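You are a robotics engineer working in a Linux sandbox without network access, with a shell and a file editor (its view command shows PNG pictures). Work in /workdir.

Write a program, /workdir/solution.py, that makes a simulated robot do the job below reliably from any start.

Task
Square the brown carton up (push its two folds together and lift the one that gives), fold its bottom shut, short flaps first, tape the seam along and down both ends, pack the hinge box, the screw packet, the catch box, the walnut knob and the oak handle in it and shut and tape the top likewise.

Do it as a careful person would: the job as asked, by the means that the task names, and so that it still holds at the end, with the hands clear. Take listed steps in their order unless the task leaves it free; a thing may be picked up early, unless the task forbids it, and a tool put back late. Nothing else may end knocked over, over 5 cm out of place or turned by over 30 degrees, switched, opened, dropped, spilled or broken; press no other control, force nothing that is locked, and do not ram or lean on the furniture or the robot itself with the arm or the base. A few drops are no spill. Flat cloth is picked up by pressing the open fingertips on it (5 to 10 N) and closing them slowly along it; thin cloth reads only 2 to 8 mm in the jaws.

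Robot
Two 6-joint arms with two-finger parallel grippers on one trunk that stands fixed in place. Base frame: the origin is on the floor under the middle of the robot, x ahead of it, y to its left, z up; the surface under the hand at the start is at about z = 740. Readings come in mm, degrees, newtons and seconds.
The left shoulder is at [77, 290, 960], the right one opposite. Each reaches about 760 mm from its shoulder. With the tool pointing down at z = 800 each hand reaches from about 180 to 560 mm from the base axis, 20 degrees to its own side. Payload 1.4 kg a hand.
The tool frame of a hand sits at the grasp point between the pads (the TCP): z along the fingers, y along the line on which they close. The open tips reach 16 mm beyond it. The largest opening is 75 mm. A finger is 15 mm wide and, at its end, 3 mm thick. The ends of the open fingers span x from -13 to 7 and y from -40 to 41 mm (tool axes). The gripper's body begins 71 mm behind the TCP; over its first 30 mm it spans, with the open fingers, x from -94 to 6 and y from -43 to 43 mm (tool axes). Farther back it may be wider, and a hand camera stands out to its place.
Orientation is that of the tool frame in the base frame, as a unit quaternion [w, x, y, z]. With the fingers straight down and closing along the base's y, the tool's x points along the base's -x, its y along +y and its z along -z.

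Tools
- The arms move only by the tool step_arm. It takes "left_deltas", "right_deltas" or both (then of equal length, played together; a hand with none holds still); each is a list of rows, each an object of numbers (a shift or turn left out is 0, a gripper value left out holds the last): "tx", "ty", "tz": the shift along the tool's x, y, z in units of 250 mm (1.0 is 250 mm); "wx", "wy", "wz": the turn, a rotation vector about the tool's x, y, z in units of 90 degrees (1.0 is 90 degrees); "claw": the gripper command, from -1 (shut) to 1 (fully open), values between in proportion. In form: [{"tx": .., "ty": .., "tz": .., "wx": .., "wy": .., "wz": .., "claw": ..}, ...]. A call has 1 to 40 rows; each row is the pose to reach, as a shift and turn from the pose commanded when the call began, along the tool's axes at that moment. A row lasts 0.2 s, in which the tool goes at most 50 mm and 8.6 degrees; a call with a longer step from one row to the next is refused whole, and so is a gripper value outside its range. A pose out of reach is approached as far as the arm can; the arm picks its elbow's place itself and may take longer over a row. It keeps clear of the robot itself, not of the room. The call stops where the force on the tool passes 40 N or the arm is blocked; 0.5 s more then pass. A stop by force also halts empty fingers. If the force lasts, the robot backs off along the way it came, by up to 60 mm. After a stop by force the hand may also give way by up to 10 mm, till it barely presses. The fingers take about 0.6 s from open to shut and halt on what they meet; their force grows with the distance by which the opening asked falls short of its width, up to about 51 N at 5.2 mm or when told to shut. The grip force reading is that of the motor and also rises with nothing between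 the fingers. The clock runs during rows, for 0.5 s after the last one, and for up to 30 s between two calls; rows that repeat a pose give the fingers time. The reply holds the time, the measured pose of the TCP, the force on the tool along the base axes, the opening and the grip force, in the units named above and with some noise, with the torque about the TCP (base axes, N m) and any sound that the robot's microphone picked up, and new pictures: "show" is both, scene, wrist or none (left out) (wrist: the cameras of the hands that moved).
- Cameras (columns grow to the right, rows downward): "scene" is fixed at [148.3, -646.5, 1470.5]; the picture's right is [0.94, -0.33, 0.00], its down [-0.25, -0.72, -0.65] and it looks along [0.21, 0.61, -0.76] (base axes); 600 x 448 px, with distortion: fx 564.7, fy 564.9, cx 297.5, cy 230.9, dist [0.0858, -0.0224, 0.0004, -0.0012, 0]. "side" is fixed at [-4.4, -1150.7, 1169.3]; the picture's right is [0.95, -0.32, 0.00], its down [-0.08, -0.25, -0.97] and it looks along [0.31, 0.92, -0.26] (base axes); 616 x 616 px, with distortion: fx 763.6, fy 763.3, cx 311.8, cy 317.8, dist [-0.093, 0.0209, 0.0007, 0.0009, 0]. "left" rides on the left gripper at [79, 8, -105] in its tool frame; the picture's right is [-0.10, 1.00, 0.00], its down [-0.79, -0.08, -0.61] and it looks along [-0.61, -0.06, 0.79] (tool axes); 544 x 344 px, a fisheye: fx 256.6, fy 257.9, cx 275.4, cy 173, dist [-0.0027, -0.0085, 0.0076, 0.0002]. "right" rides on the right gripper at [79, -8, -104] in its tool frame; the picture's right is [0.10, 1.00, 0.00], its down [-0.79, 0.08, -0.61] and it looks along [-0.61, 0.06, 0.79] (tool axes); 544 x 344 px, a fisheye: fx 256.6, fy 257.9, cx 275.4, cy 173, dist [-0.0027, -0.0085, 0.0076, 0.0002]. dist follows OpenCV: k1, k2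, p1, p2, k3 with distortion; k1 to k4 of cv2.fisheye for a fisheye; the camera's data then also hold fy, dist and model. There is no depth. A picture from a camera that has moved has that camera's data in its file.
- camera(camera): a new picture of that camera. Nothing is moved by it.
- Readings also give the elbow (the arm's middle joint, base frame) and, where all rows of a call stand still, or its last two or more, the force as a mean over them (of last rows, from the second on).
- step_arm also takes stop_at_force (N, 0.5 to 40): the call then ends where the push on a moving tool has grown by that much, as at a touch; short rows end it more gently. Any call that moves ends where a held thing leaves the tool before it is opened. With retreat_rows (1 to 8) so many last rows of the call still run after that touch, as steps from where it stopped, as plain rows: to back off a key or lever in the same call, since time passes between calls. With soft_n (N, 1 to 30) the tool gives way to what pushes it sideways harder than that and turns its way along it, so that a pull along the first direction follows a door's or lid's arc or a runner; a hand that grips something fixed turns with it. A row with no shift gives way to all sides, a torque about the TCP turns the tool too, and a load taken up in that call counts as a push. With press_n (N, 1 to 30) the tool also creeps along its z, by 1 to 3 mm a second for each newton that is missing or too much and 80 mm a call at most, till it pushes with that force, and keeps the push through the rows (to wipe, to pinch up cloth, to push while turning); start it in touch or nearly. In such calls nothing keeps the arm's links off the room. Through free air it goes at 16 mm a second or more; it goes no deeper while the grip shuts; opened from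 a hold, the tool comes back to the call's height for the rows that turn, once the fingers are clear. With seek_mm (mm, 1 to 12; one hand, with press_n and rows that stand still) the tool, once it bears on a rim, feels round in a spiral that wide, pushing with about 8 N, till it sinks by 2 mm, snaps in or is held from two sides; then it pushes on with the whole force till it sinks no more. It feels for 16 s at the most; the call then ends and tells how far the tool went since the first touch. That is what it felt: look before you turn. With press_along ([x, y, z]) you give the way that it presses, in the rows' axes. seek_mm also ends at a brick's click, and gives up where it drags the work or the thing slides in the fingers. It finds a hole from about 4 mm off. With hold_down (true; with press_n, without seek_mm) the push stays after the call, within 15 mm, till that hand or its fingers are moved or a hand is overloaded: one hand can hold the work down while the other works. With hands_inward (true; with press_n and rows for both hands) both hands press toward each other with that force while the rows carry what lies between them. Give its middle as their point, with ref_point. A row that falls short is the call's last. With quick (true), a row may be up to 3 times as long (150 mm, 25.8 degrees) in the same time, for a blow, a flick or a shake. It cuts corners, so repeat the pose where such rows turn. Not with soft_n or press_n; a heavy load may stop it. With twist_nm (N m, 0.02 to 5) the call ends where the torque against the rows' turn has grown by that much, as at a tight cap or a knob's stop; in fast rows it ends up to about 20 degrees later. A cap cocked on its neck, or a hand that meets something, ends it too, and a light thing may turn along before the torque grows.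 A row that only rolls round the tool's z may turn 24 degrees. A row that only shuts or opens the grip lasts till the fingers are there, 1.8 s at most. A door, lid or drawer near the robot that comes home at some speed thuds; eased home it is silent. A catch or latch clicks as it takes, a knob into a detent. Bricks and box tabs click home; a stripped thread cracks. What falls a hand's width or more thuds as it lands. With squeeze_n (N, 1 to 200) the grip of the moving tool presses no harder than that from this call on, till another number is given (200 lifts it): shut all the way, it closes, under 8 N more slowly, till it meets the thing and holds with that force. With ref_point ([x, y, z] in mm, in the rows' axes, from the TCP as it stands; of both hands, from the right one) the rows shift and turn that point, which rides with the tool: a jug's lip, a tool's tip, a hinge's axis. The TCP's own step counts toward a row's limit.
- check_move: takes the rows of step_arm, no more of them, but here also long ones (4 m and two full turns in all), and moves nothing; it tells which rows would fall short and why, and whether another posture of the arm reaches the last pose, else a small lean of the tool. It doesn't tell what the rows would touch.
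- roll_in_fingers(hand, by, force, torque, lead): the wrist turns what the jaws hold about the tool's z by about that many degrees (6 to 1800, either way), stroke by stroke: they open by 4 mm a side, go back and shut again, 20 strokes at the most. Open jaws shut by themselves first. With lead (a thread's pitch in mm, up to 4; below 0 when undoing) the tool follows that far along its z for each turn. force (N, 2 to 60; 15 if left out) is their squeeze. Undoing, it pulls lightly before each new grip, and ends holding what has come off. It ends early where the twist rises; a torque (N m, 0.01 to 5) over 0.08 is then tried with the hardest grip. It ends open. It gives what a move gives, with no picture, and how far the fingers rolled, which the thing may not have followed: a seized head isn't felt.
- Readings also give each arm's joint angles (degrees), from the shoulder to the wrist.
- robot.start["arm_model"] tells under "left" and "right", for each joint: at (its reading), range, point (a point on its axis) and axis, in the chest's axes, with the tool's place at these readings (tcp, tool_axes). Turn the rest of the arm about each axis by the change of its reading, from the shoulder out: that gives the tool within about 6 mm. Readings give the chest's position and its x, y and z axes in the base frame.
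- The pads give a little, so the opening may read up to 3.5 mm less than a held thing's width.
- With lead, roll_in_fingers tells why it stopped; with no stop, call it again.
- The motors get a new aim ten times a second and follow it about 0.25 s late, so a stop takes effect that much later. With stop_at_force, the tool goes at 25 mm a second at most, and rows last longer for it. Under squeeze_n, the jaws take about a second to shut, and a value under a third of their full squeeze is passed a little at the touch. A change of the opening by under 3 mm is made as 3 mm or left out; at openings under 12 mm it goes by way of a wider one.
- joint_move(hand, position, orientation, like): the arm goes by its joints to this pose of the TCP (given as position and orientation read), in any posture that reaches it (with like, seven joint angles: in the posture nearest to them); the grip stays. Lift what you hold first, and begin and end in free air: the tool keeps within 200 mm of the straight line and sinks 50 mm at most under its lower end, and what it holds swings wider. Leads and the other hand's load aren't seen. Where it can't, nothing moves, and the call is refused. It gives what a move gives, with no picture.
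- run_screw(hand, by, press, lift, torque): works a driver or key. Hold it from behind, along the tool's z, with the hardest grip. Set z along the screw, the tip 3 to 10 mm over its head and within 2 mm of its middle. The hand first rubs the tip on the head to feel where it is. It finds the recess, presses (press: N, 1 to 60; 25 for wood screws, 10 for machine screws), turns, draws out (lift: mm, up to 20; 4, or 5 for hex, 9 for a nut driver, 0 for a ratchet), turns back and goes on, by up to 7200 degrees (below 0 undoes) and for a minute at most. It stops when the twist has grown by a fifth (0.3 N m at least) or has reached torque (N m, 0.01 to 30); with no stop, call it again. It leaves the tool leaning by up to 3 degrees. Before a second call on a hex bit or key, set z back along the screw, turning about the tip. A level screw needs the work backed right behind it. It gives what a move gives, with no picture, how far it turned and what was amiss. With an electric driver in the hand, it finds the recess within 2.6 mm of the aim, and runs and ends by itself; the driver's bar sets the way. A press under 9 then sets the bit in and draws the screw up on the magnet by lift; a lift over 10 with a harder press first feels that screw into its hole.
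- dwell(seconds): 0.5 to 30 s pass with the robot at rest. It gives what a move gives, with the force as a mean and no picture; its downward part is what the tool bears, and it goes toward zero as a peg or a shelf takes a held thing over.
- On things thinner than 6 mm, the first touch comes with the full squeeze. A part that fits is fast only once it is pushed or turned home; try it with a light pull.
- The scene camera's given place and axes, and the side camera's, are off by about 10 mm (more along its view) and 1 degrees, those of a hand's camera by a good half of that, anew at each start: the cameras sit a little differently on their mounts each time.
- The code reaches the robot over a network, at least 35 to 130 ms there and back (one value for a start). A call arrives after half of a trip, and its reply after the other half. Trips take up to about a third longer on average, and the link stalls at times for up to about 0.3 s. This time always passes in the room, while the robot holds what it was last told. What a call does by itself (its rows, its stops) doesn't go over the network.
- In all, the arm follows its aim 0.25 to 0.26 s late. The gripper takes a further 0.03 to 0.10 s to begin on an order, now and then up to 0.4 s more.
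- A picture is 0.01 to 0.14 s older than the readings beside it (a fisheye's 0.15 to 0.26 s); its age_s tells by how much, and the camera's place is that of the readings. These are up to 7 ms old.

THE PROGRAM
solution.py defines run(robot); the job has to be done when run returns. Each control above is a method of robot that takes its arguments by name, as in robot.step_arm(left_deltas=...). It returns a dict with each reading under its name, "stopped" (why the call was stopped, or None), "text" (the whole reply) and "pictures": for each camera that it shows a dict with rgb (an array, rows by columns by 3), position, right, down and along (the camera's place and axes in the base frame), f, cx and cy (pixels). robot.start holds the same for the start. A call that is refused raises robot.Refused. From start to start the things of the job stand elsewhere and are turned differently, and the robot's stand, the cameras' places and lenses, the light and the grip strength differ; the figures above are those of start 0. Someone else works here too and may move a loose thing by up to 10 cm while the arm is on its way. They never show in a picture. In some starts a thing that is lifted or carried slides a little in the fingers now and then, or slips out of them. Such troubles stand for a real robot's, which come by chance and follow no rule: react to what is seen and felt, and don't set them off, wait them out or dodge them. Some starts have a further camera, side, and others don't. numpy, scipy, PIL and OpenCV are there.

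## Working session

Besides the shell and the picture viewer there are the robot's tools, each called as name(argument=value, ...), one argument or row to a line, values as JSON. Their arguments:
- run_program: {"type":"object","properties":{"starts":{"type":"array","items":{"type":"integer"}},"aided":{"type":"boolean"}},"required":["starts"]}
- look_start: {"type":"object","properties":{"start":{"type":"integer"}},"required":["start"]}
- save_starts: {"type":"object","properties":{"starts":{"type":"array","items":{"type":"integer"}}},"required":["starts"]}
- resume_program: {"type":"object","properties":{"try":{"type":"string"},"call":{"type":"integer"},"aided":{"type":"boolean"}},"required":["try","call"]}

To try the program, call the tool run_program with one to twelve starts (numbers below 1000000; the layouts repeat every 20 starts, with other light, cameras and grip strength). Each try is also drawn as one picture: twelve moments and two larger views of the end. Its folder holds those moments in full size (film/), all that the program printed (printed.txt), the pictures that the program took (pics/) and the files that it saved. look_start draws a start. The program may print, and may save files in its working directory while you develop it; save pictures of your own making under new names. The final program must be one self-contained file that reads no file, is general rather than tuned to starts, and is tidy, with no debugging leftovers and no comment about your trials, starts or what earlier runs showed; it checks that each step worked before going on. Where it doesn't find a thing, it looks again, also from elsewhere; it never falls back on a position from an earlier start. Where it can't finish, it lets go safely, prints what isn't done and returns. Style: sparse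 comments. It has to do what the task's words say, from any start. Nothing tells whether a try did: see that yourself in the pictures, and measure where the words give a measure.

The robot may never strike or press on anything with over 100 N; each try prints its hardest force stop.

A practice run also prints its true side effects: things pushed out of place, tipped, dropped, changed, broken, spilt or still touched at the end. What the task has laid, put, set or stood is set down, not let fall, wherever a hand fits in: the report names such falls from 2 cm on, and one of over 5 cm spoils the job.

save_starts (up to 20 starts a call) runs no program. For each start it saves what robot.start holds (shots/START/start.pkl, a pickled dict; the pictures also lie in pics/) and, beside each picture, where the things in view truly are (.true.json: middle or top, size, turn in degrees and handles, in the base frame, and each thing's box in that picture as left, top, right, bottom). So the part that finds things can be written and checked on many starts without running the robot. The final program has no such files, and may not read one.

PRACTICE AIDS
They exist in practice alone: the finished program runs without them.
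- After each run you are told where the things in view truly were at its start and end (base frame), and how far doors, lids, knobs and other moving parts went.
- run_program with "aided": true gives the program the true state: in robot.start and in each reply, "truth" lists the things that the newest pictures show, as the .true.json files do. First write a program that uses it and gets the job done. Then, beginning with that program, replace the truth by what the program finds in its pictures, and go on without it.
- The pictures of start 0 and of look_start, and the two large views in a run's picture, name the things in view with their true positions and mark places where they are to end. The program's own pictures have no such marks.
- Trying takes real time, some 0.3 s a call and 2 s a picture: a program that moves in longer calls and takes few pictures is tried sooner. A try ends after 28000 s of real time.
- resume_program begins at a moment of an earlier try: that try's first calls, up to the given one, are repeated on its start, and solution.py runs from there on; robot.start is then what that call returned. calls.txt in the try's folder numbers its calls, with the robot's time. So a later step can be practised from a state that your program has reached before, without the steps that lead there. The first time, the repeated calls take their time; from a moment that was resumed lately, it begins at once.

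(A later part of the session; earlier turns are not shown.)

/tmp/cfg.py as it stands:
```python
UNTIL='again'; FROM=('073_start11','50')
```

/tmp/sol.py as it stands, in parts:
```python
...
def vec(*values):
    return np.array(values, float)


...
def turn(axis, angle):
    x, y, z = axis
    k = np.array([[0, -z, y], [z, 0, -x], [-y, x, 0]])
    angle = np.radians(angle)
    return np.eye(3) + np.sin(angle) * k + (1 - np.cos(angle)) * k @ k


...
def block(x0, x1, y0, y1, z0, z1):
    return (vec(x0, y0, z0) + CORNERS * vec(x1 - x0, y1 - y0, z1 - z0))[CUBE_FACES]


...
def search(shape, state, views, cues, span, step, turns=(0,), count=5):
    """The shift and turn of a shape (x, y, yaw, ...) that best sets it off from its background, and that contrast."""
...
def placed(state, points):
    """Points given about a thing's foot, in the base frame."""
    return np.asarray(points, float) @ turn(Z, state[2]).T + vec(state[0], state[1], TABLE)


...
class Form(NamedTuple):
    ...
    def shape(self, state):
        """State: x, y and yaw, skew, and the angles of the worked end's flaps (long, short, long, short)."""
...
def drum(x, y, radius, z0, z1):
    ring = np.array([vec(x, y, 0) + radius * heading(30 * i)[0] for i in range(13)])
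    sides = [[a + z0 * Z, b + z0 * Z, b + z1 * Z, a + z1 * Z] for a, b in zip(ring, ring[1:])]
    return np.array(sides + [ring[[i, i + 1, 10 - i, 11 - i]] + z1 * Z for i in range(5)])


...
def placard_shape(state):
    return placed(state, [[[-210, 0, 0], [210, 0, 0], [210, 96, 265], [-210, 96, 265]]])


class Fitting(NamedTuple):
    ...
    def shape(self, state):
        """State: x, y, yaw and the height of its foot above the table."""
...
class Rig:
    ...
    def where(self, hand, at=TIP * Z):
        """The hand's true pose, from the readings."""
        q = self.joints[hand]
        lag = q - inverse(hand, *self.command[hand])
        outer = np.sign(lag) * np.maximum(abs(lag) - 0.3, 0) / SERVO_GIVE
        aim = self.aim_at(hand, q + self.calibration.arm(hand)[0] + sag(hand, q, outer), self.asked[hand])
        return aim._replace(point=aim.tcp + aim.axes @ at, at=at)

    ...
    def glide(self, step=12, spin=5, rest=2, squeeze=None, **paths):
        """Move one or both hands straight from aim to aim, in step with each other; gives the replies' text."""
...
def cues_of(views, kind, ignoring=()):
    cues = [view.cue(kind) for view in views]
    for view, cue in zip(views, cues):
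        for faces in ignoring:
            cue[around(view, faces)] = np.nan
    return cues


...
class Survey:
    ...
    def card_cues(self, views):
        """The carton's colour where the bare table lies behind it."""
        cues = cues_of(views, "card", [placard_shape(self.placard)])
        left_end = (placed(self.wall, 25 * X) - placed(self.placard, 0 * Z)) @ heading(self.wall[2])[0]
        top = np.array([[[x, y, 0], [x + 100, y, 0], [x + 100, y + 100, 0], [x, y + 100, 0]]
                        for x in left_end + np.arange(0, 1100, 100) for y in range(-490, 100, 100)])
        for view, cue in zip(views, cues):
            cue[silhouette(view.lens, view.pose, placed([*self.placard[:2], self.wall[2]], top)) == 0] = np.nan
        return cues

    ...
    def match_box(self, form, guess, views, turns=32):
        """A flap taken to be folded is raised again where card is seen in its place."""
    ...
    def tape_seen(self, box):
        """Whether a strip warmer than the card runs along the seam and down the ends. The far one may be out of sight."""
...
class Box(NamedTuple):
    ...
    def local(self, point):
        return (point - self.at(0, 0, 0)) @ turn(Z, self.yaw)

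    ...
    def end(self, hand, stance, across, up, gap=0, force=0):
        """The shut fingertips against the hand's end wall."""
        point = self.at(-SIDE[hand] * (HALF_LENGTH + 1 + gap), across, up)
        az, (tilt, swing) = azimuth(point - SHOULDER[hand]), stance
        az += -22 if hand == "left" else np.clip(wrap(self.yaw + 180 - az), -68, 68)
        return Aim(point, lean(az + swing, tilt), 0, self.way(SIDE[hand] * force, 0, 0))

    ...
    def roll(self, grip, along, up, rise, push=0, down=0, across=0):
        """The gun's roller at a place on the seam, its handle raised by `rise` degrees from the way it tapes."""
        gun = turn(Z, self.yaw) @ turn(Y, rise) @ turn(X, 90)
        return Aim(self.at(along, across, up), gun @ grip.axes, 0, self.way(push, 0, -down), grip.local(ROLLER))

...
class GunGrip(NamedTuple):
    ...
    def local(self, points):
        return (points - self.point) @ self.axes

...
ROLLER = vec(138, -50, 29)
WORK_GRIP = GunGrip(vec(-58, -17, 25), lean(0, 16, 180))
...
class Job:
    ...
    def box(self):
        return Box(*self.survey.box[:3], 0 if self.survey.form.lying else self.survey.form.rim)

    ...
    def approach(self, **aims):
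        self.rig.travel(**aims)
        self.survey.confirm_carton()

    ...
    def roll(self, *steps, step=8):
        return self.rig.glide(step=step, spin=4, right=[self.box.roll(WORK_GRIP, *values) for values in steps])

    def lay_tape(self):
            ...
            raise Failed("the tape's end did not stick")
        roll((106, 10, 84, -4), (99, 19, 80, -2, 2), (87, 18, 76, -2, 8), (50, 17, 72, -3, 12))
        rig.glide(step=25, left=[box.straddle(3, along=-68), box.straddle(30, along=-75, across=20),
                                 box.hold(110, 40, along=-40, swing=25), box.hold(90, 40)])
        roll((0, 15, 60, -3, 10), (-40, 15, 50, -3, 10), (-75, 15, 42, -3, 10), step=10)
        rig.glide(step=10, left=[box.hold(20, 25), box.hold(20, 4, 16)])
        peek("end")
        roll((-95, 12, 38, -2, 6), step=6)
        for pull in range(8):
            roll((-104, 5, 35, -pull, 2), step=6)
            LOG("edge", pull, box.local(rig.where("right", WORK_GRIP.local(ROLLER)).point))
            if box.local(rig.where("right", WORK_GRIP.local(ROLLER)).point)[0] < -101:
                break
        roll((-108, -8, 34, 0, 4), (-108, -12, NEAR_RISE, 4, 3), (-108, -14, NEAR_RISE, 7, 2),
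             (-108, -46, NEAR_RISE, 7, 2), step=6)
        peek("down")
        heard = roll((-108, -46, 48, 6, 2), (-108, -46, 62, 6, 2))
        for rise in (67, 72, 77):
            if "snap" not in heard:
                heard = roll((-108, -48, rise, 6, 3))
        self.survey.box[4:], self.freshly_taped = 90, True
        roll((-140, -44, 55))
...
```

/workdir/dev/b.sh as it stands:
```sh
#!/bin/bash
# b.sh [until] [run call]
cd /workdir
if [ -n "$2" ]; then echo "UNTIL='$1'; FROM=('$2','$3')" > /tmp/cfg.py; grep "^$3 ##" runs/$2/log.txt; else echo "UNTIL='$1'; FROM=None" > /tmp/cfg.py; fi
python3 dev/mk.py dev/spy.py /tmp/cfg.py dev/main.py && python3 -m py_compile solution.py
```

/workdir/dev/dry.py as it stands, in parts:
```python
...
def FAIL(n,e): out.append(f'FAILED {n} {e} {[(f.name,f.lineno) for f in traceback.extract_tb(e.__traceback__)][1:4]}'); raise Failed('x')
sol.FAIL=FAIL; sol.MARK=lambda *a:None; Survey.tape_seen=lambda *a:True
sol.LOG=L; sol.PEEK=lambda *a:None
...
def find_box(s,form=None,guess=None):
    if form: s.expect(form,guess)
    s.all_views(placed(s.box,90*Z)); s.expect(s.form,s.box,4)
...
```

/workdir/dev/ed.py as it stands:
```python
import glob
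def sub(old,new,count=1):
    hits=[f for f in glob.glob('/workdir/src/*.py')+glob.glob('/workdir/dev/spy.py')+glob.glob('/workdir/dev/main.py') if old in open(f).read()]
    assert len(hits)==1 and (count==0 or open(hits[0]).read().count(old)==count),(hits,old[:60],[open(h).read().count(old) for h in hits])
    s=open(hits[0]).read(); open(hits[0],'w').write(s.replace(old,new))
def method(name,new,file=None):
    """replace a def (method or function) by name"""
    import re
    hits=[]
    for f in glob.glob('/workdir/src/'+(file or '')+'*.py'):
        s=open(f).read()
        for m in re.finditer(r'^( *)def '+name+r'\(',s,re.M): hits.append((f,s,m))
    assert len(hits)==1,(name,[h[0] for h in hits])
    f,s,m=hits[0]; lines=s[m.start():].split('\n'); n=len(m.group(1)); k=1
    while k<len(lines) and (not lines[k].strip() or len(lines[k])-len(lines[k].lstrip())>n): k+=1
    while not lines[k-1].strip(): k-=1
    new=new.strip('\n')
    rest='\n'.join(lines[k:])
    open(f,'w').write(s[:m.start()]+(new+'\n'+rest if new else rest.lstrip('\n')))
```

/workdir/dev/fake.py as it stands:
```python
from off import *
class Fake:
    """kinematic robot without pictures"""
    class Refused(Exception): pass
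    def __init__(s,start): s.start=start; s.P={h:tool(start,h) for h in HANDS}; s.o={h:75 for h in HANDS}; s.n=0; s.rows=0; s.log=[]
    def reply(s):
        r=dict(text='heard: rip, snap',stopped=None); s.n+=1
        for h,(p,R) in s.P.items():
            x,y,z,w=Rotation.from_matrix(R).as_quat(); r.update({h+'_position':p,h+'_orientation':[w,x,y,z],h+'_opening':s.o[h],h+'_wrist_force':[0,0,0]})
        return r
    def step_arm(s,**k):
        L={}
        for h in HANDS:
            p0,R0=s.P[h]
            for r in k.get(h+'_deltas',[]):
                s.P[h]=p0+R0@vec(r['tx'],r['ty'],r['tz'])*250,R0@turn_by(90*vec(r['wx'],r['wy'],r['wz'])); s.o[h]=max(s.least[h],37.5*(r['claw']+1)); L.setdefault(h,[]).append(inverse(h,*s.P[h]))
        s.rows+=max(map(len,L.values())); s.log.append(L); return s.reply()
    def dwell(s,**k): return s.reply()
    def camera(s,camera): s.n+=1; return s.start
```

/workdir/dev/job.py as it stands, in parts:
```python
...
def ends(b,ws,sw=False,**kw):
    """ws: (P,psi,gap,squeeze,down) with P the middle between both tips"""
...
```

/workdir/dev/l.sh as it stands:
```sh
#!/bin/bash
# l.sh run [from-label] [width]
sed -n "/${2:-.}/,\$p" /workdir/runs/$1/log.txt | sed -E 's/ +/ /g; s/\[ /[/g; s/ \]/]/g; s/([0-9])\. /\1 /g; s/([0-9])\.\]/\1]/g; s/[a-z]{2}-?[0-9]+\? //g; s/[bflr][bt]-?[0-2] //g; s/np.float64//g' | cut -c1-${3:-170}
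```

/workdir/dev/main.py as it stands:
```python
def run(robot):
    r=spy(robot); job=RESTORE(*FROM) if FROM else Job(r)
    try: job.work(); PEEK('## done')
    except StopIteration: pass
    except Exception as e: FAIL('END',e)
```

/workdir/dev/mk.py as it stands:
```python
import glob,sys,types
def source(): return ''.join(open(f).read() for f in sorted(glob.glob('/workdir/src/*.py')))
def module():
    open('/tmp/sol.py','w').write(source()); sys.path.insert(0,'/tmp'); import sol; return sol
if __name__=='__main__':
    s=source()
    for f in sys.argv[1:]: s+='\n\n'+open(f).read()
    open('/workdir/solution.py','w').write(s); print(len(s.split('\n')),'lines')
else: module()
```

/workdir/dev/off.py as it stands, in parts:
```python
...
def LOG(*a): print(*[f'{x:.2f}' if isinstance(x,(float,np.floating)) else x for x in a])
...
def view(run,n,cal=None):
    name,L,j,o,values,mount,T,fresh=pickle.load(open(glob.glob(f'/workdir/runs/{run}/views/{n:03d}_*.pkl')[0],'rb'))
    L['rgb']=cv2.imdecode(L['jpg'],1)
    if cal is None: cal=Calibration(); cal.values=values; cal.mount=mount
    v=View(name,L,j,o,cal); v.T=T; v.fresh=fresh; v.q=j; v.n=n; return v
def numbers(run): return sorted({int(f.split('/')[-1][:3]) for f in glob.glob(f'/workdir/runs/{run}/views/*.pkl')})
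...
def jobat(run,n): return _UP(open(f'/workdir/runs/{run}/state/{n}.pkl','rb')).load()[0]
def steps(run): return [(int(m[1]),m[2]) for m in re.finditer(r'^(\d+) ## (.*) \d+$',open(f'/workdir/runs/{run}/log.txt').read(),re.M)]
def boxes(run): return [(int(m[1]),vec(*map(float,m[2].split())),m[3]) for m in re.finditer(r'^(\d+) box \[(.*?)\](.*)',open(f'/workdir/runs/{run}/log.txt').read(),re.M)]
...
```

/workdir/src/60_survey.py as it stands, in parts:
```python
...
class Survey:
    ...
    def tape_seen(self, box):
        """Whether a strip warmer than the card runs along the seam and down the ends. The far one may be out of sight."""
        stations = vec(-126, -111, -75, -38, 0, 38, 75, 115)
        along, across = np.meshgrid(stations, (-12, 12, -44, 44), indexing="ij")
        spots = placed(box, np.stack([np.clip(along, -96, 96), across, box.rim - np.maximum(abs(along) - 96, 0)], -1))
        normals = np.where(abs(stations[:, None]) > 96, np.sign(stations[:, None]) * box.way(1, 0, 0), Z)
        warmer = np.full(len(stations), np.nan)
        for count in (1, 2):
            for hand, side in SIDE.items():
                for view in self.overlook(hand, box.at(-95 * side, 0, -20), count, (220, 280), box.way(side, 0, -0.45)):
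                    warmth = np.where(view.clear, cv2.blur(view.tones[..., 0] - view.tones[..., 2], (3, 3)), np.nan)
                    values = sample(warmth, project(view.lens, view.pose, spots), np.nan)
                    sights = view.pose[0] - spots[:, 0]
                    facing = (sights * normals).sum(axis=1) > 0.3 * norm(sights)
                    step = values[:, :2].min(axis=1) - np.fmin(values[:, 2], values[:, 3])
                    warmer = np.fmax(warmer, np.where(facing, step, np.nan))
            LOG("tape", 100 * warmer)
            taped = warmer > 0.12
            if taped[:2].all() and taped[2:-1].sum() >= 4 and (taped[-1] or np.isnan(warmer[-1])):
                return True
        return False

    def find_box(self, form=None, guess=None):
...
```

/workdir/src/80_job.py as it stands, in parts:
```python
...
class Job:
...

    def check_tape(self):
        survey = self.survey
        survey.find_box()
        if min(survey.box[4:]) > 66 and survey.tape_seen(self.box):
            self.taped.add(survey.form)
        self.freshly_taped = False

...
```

View /workdir/v/m.png

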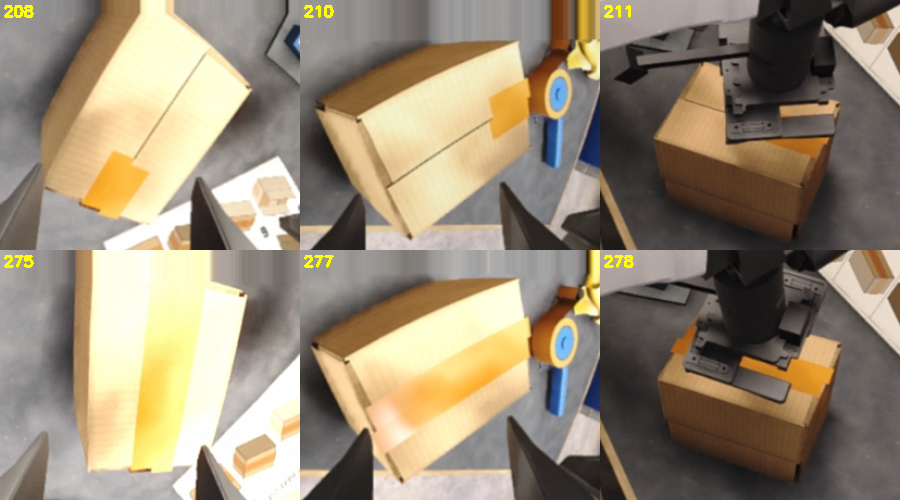

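```bash
cd /workdir && cat > /tmp/e.py <<'EOF'
from ed import *
sub('''        for pull in range(8):
            roll((-104, 5, 35, -pull, 2), step=6)
            LOG("edge", pull, box.local(rig.where("right", WORK_GRIP.local(ROLLER)).point))
            if box.local(rig.where("right", WORK_GRIP.local(ROLLER)).point)[0] < -101:
                break
''','''        for along in range(-104, -150, -5):
            roll((along, 5, 35, 0, 2), step=6)
            LOG("edge", along, box.local(rig.where("right", WORK_GRIP.local(ROLLER)).point))
            if box.local(rig.where("right", WORK_GRIP.local(ROLLER)).point)[2] < 6:
                break
''')
sub('''        cues = cues_of(views, "card", [placard_shape(self.placard)])
''','''        others = [fitting.shape(state) for fitting, state in self.fittings.items()]
        if "gun" in self.rig.room:
            others.append(placed(self.gun, np.vstack([drum(30, 12, 56, 0, 58), block(30, 154, -63, 0, 0, 58)])))
        cues = cues_of(views, "card", [placard_shape(self.placard), *others])
''')
EOF
dev/py /tmp/e.py; dev/l.sh 073_start25 "290 ## tape" 110 | cut -d'|' -f1 | grep -v "still\|edge\|gun" | head -7; cat > /tmp/t.py <<'EOF'
from off import *
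import sol
sol.LOG=lambda *a:None
for r in ('073_start25','073_start12','073_start16'):
    N=numbers(r); St=steps(r); o=[]
    for n,st,rest in boxes(r)[:8]:
        m=re.search(r'\| \[(.*?)\] (-?[\d.]+)',rest); tr=vec(*map(float,m[1].split()))
        k=[s for s,_ in St if s>=n][0]; S=jobat(r,k).survey
        V=[view(r,i) for i in N if n-4<i<=n]; new,ag=S.match_box(S.form,S.box,V)
        e=lambda s:(np.r_[s[:2]-tr,0]@turn(Z,st[2]))[:2].round()
        o.append(f'{n} {e(st)}{st[3]:.0f}>{e(new)}{new[3]:.0f} {ag:.2f}')
    print(r,re.sub(r'\.(?!\d)','',re.sub(' +',' ','; '.join(o))))
EOF
dev/py /tmp/t.py
```

```text
290 ## tape the bottom 1343
305 press [-59.4 -3.2 6.1] [-0.4 0.3 18.9] [113.3 1.7 -46.7] [4.6 -5.6 -3.8] 
306 > heard: rip
307 > heard: rip, rip
308 > heard: snap
311 end [13.6 36.9 -42.8] [3.8 -0.6 2.7] [-69.3 -19.5 -1.7] [6.5 -3.5 -1.9] 
322 down [6.8 37.6 -47.3] [2.3 3.4 1.1] [-61 -39.5 -17.8] [-1.9 -2.3 -0.9] 
073_start25 102 [ 5 -4]-2>[ 5 -4]-2 0.82; 121 [ 1 -5]-11>[ 1 -5]-11 0.94; 141 [ 1 -6]-2>[ 1 -6]-2 0.92; 155 [ 1 -3]-5>[ 1 -3]-5 0.86; 211 [-1 -4]-4>[-2 -4]-4 0.81; 231 [ 1 -3]-5>[ 1 -3]-5 0.87; 278 [-0 -4]-5>[-0 -4]-5 0.71; 339 [288 -7]-1>[ 37 -53]-11 0.27
073_start12 89 [ 4 -3]-0>[ 4 -3]-1 0.75; 108 [-0 -6]-6>[-0 -6]-6 0.99; 128 [-0 -7]-2>[-0 -7]-2 0.93; 142 [-0 -5]-4>[-0 -5]-4 0.89; 190 [-3 -4]-4>[-3 -4]-4 0.84; 214 [-1 -2]4>[-1 -2]4 0.82; 233 [-2 -6]2>[-2 -6]2 0.98; 256 [-1 -7]3>[-1 -6]3 1.00
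073_start16 109 [-4 -6]-1>[-5 -6]1 0.78; 128 [-7 1]-14>[-7 1]-13 0.87; 148 [-7 1]-2>[-7 1]-2 0.95; 162 [-8 3]-4>[-8 3]-4 0.98; 212 [-8 3]-2>[-8 3]-3 0.87; 236 [-11 -2]3>[-11 -2]3 0.95; 280 [-8 1]2>[-8 1]2 0.99; 303 [-8 1]3>[-7 1]4 0.99
```

```bash
cd /workdir && cat > /tmp/e.py <<'EOF'
from ed import *
method('check_tape','''
    def smooth_end(self):
        """Wipe a loose end of tape down the near wall while the other hand backs the box."""
        box, stance = self.box, (60, 0)
        self.approach(left=box.end("left", stance, 0, 60, 10), right=box.end("right", stance, -10, 10, 45))
        self.rig.glide(step=8, right=[box.end("right", stance, -10, -25, gap) for gap in (20, 0)])
        strokes = (15, 6, 0), (-8, 6, 0), (-10, 0, 3), (-55, 0, 3), (-55, 0, 0), (-30, 40, 0)
        self.rig.glide(step=6, left=[box.end("left", stance, 0, *stroke) for stroke in strokes],
                       right=[box.end("right", stance, -10, -25, gap * (gap > 10), force) for _, gap, force in strokes])

    def check_tape(self):
        survey = self.survey
        survey.find_box()
        seam, near_end = survey.tape_seen(self.box)
        if seam and not near_end:
            self.smooth_end()
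            survey.find_box()
            seam, near_end = survey.tape_seen(self.box)
        if seam and near_end and min(survey.box[4:]) > 55:
            self.taped.add(survey.form)
            survey.box[4:] = 90
        self.freshly_taped = False
''')
sub('''"""Whether a strip warmer than the card runs along the seam and down the ends. The far one may be out of sight."""''',
    '''"""Whether a strip warmer than the card covers the seam and, if in sight, the far end; and the near end."""''')
sub('''            if taped[:2].all() and taped[2:-1].sum() >= 4 and (taped[-1] or np.isnan(warmer[-1])):
                return True
        return False
''','''            seen = taped[2:-1].sum() >= 4 and (taped[-1] or np.isnan(warmer[-1])), taped[:2].all()
            if all(seen):
                break
        return seen
''')
EOF
dev/py /tmp/e.py; sed -i 's/Survey.tape_seen=lambda \*a:True/Survey.tape_seen=lambda s,b,c=itertools.cycle((False,True)):(True,next(c))/' dev/dry.py; dev/py dev/dry.py 0 1 2 3 4 5 6 8 9 10 11 12 13 14 15 16 17 18 19 | grep FAILED | sed -E 's/\|.*\| FAILED (.*) \| FAILED.*/\1/' | cut -c1-250; dev/b.sh
```

```text
2022 linesTraceback (most recent call last):
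  File "/workdir/dev/dry.py", line 40, in <module>
    n=''; J.work()
          ~~~~~~^^
  File "/tmp/sol.py", line 1937, in work
    action()
    ~~~~~~^^
  File "/tmp/sol.py", line 1798, in find_next
    if found := self.survey.find_again(fitting):
                ~~~~~~~~~~~~~~~~~~~~~~^^^^^^^^^
  File "/tmp/sol.py", line 1129, in find_again
    for spot in self.last_seen[fitting.name] + 90 * np.array([0 * Z, Y, X, -X, -Y]):
                ~~~~~~~~~~~~~~^^^^^^^^^^^^^^
KeyError: 'oak handle'
```

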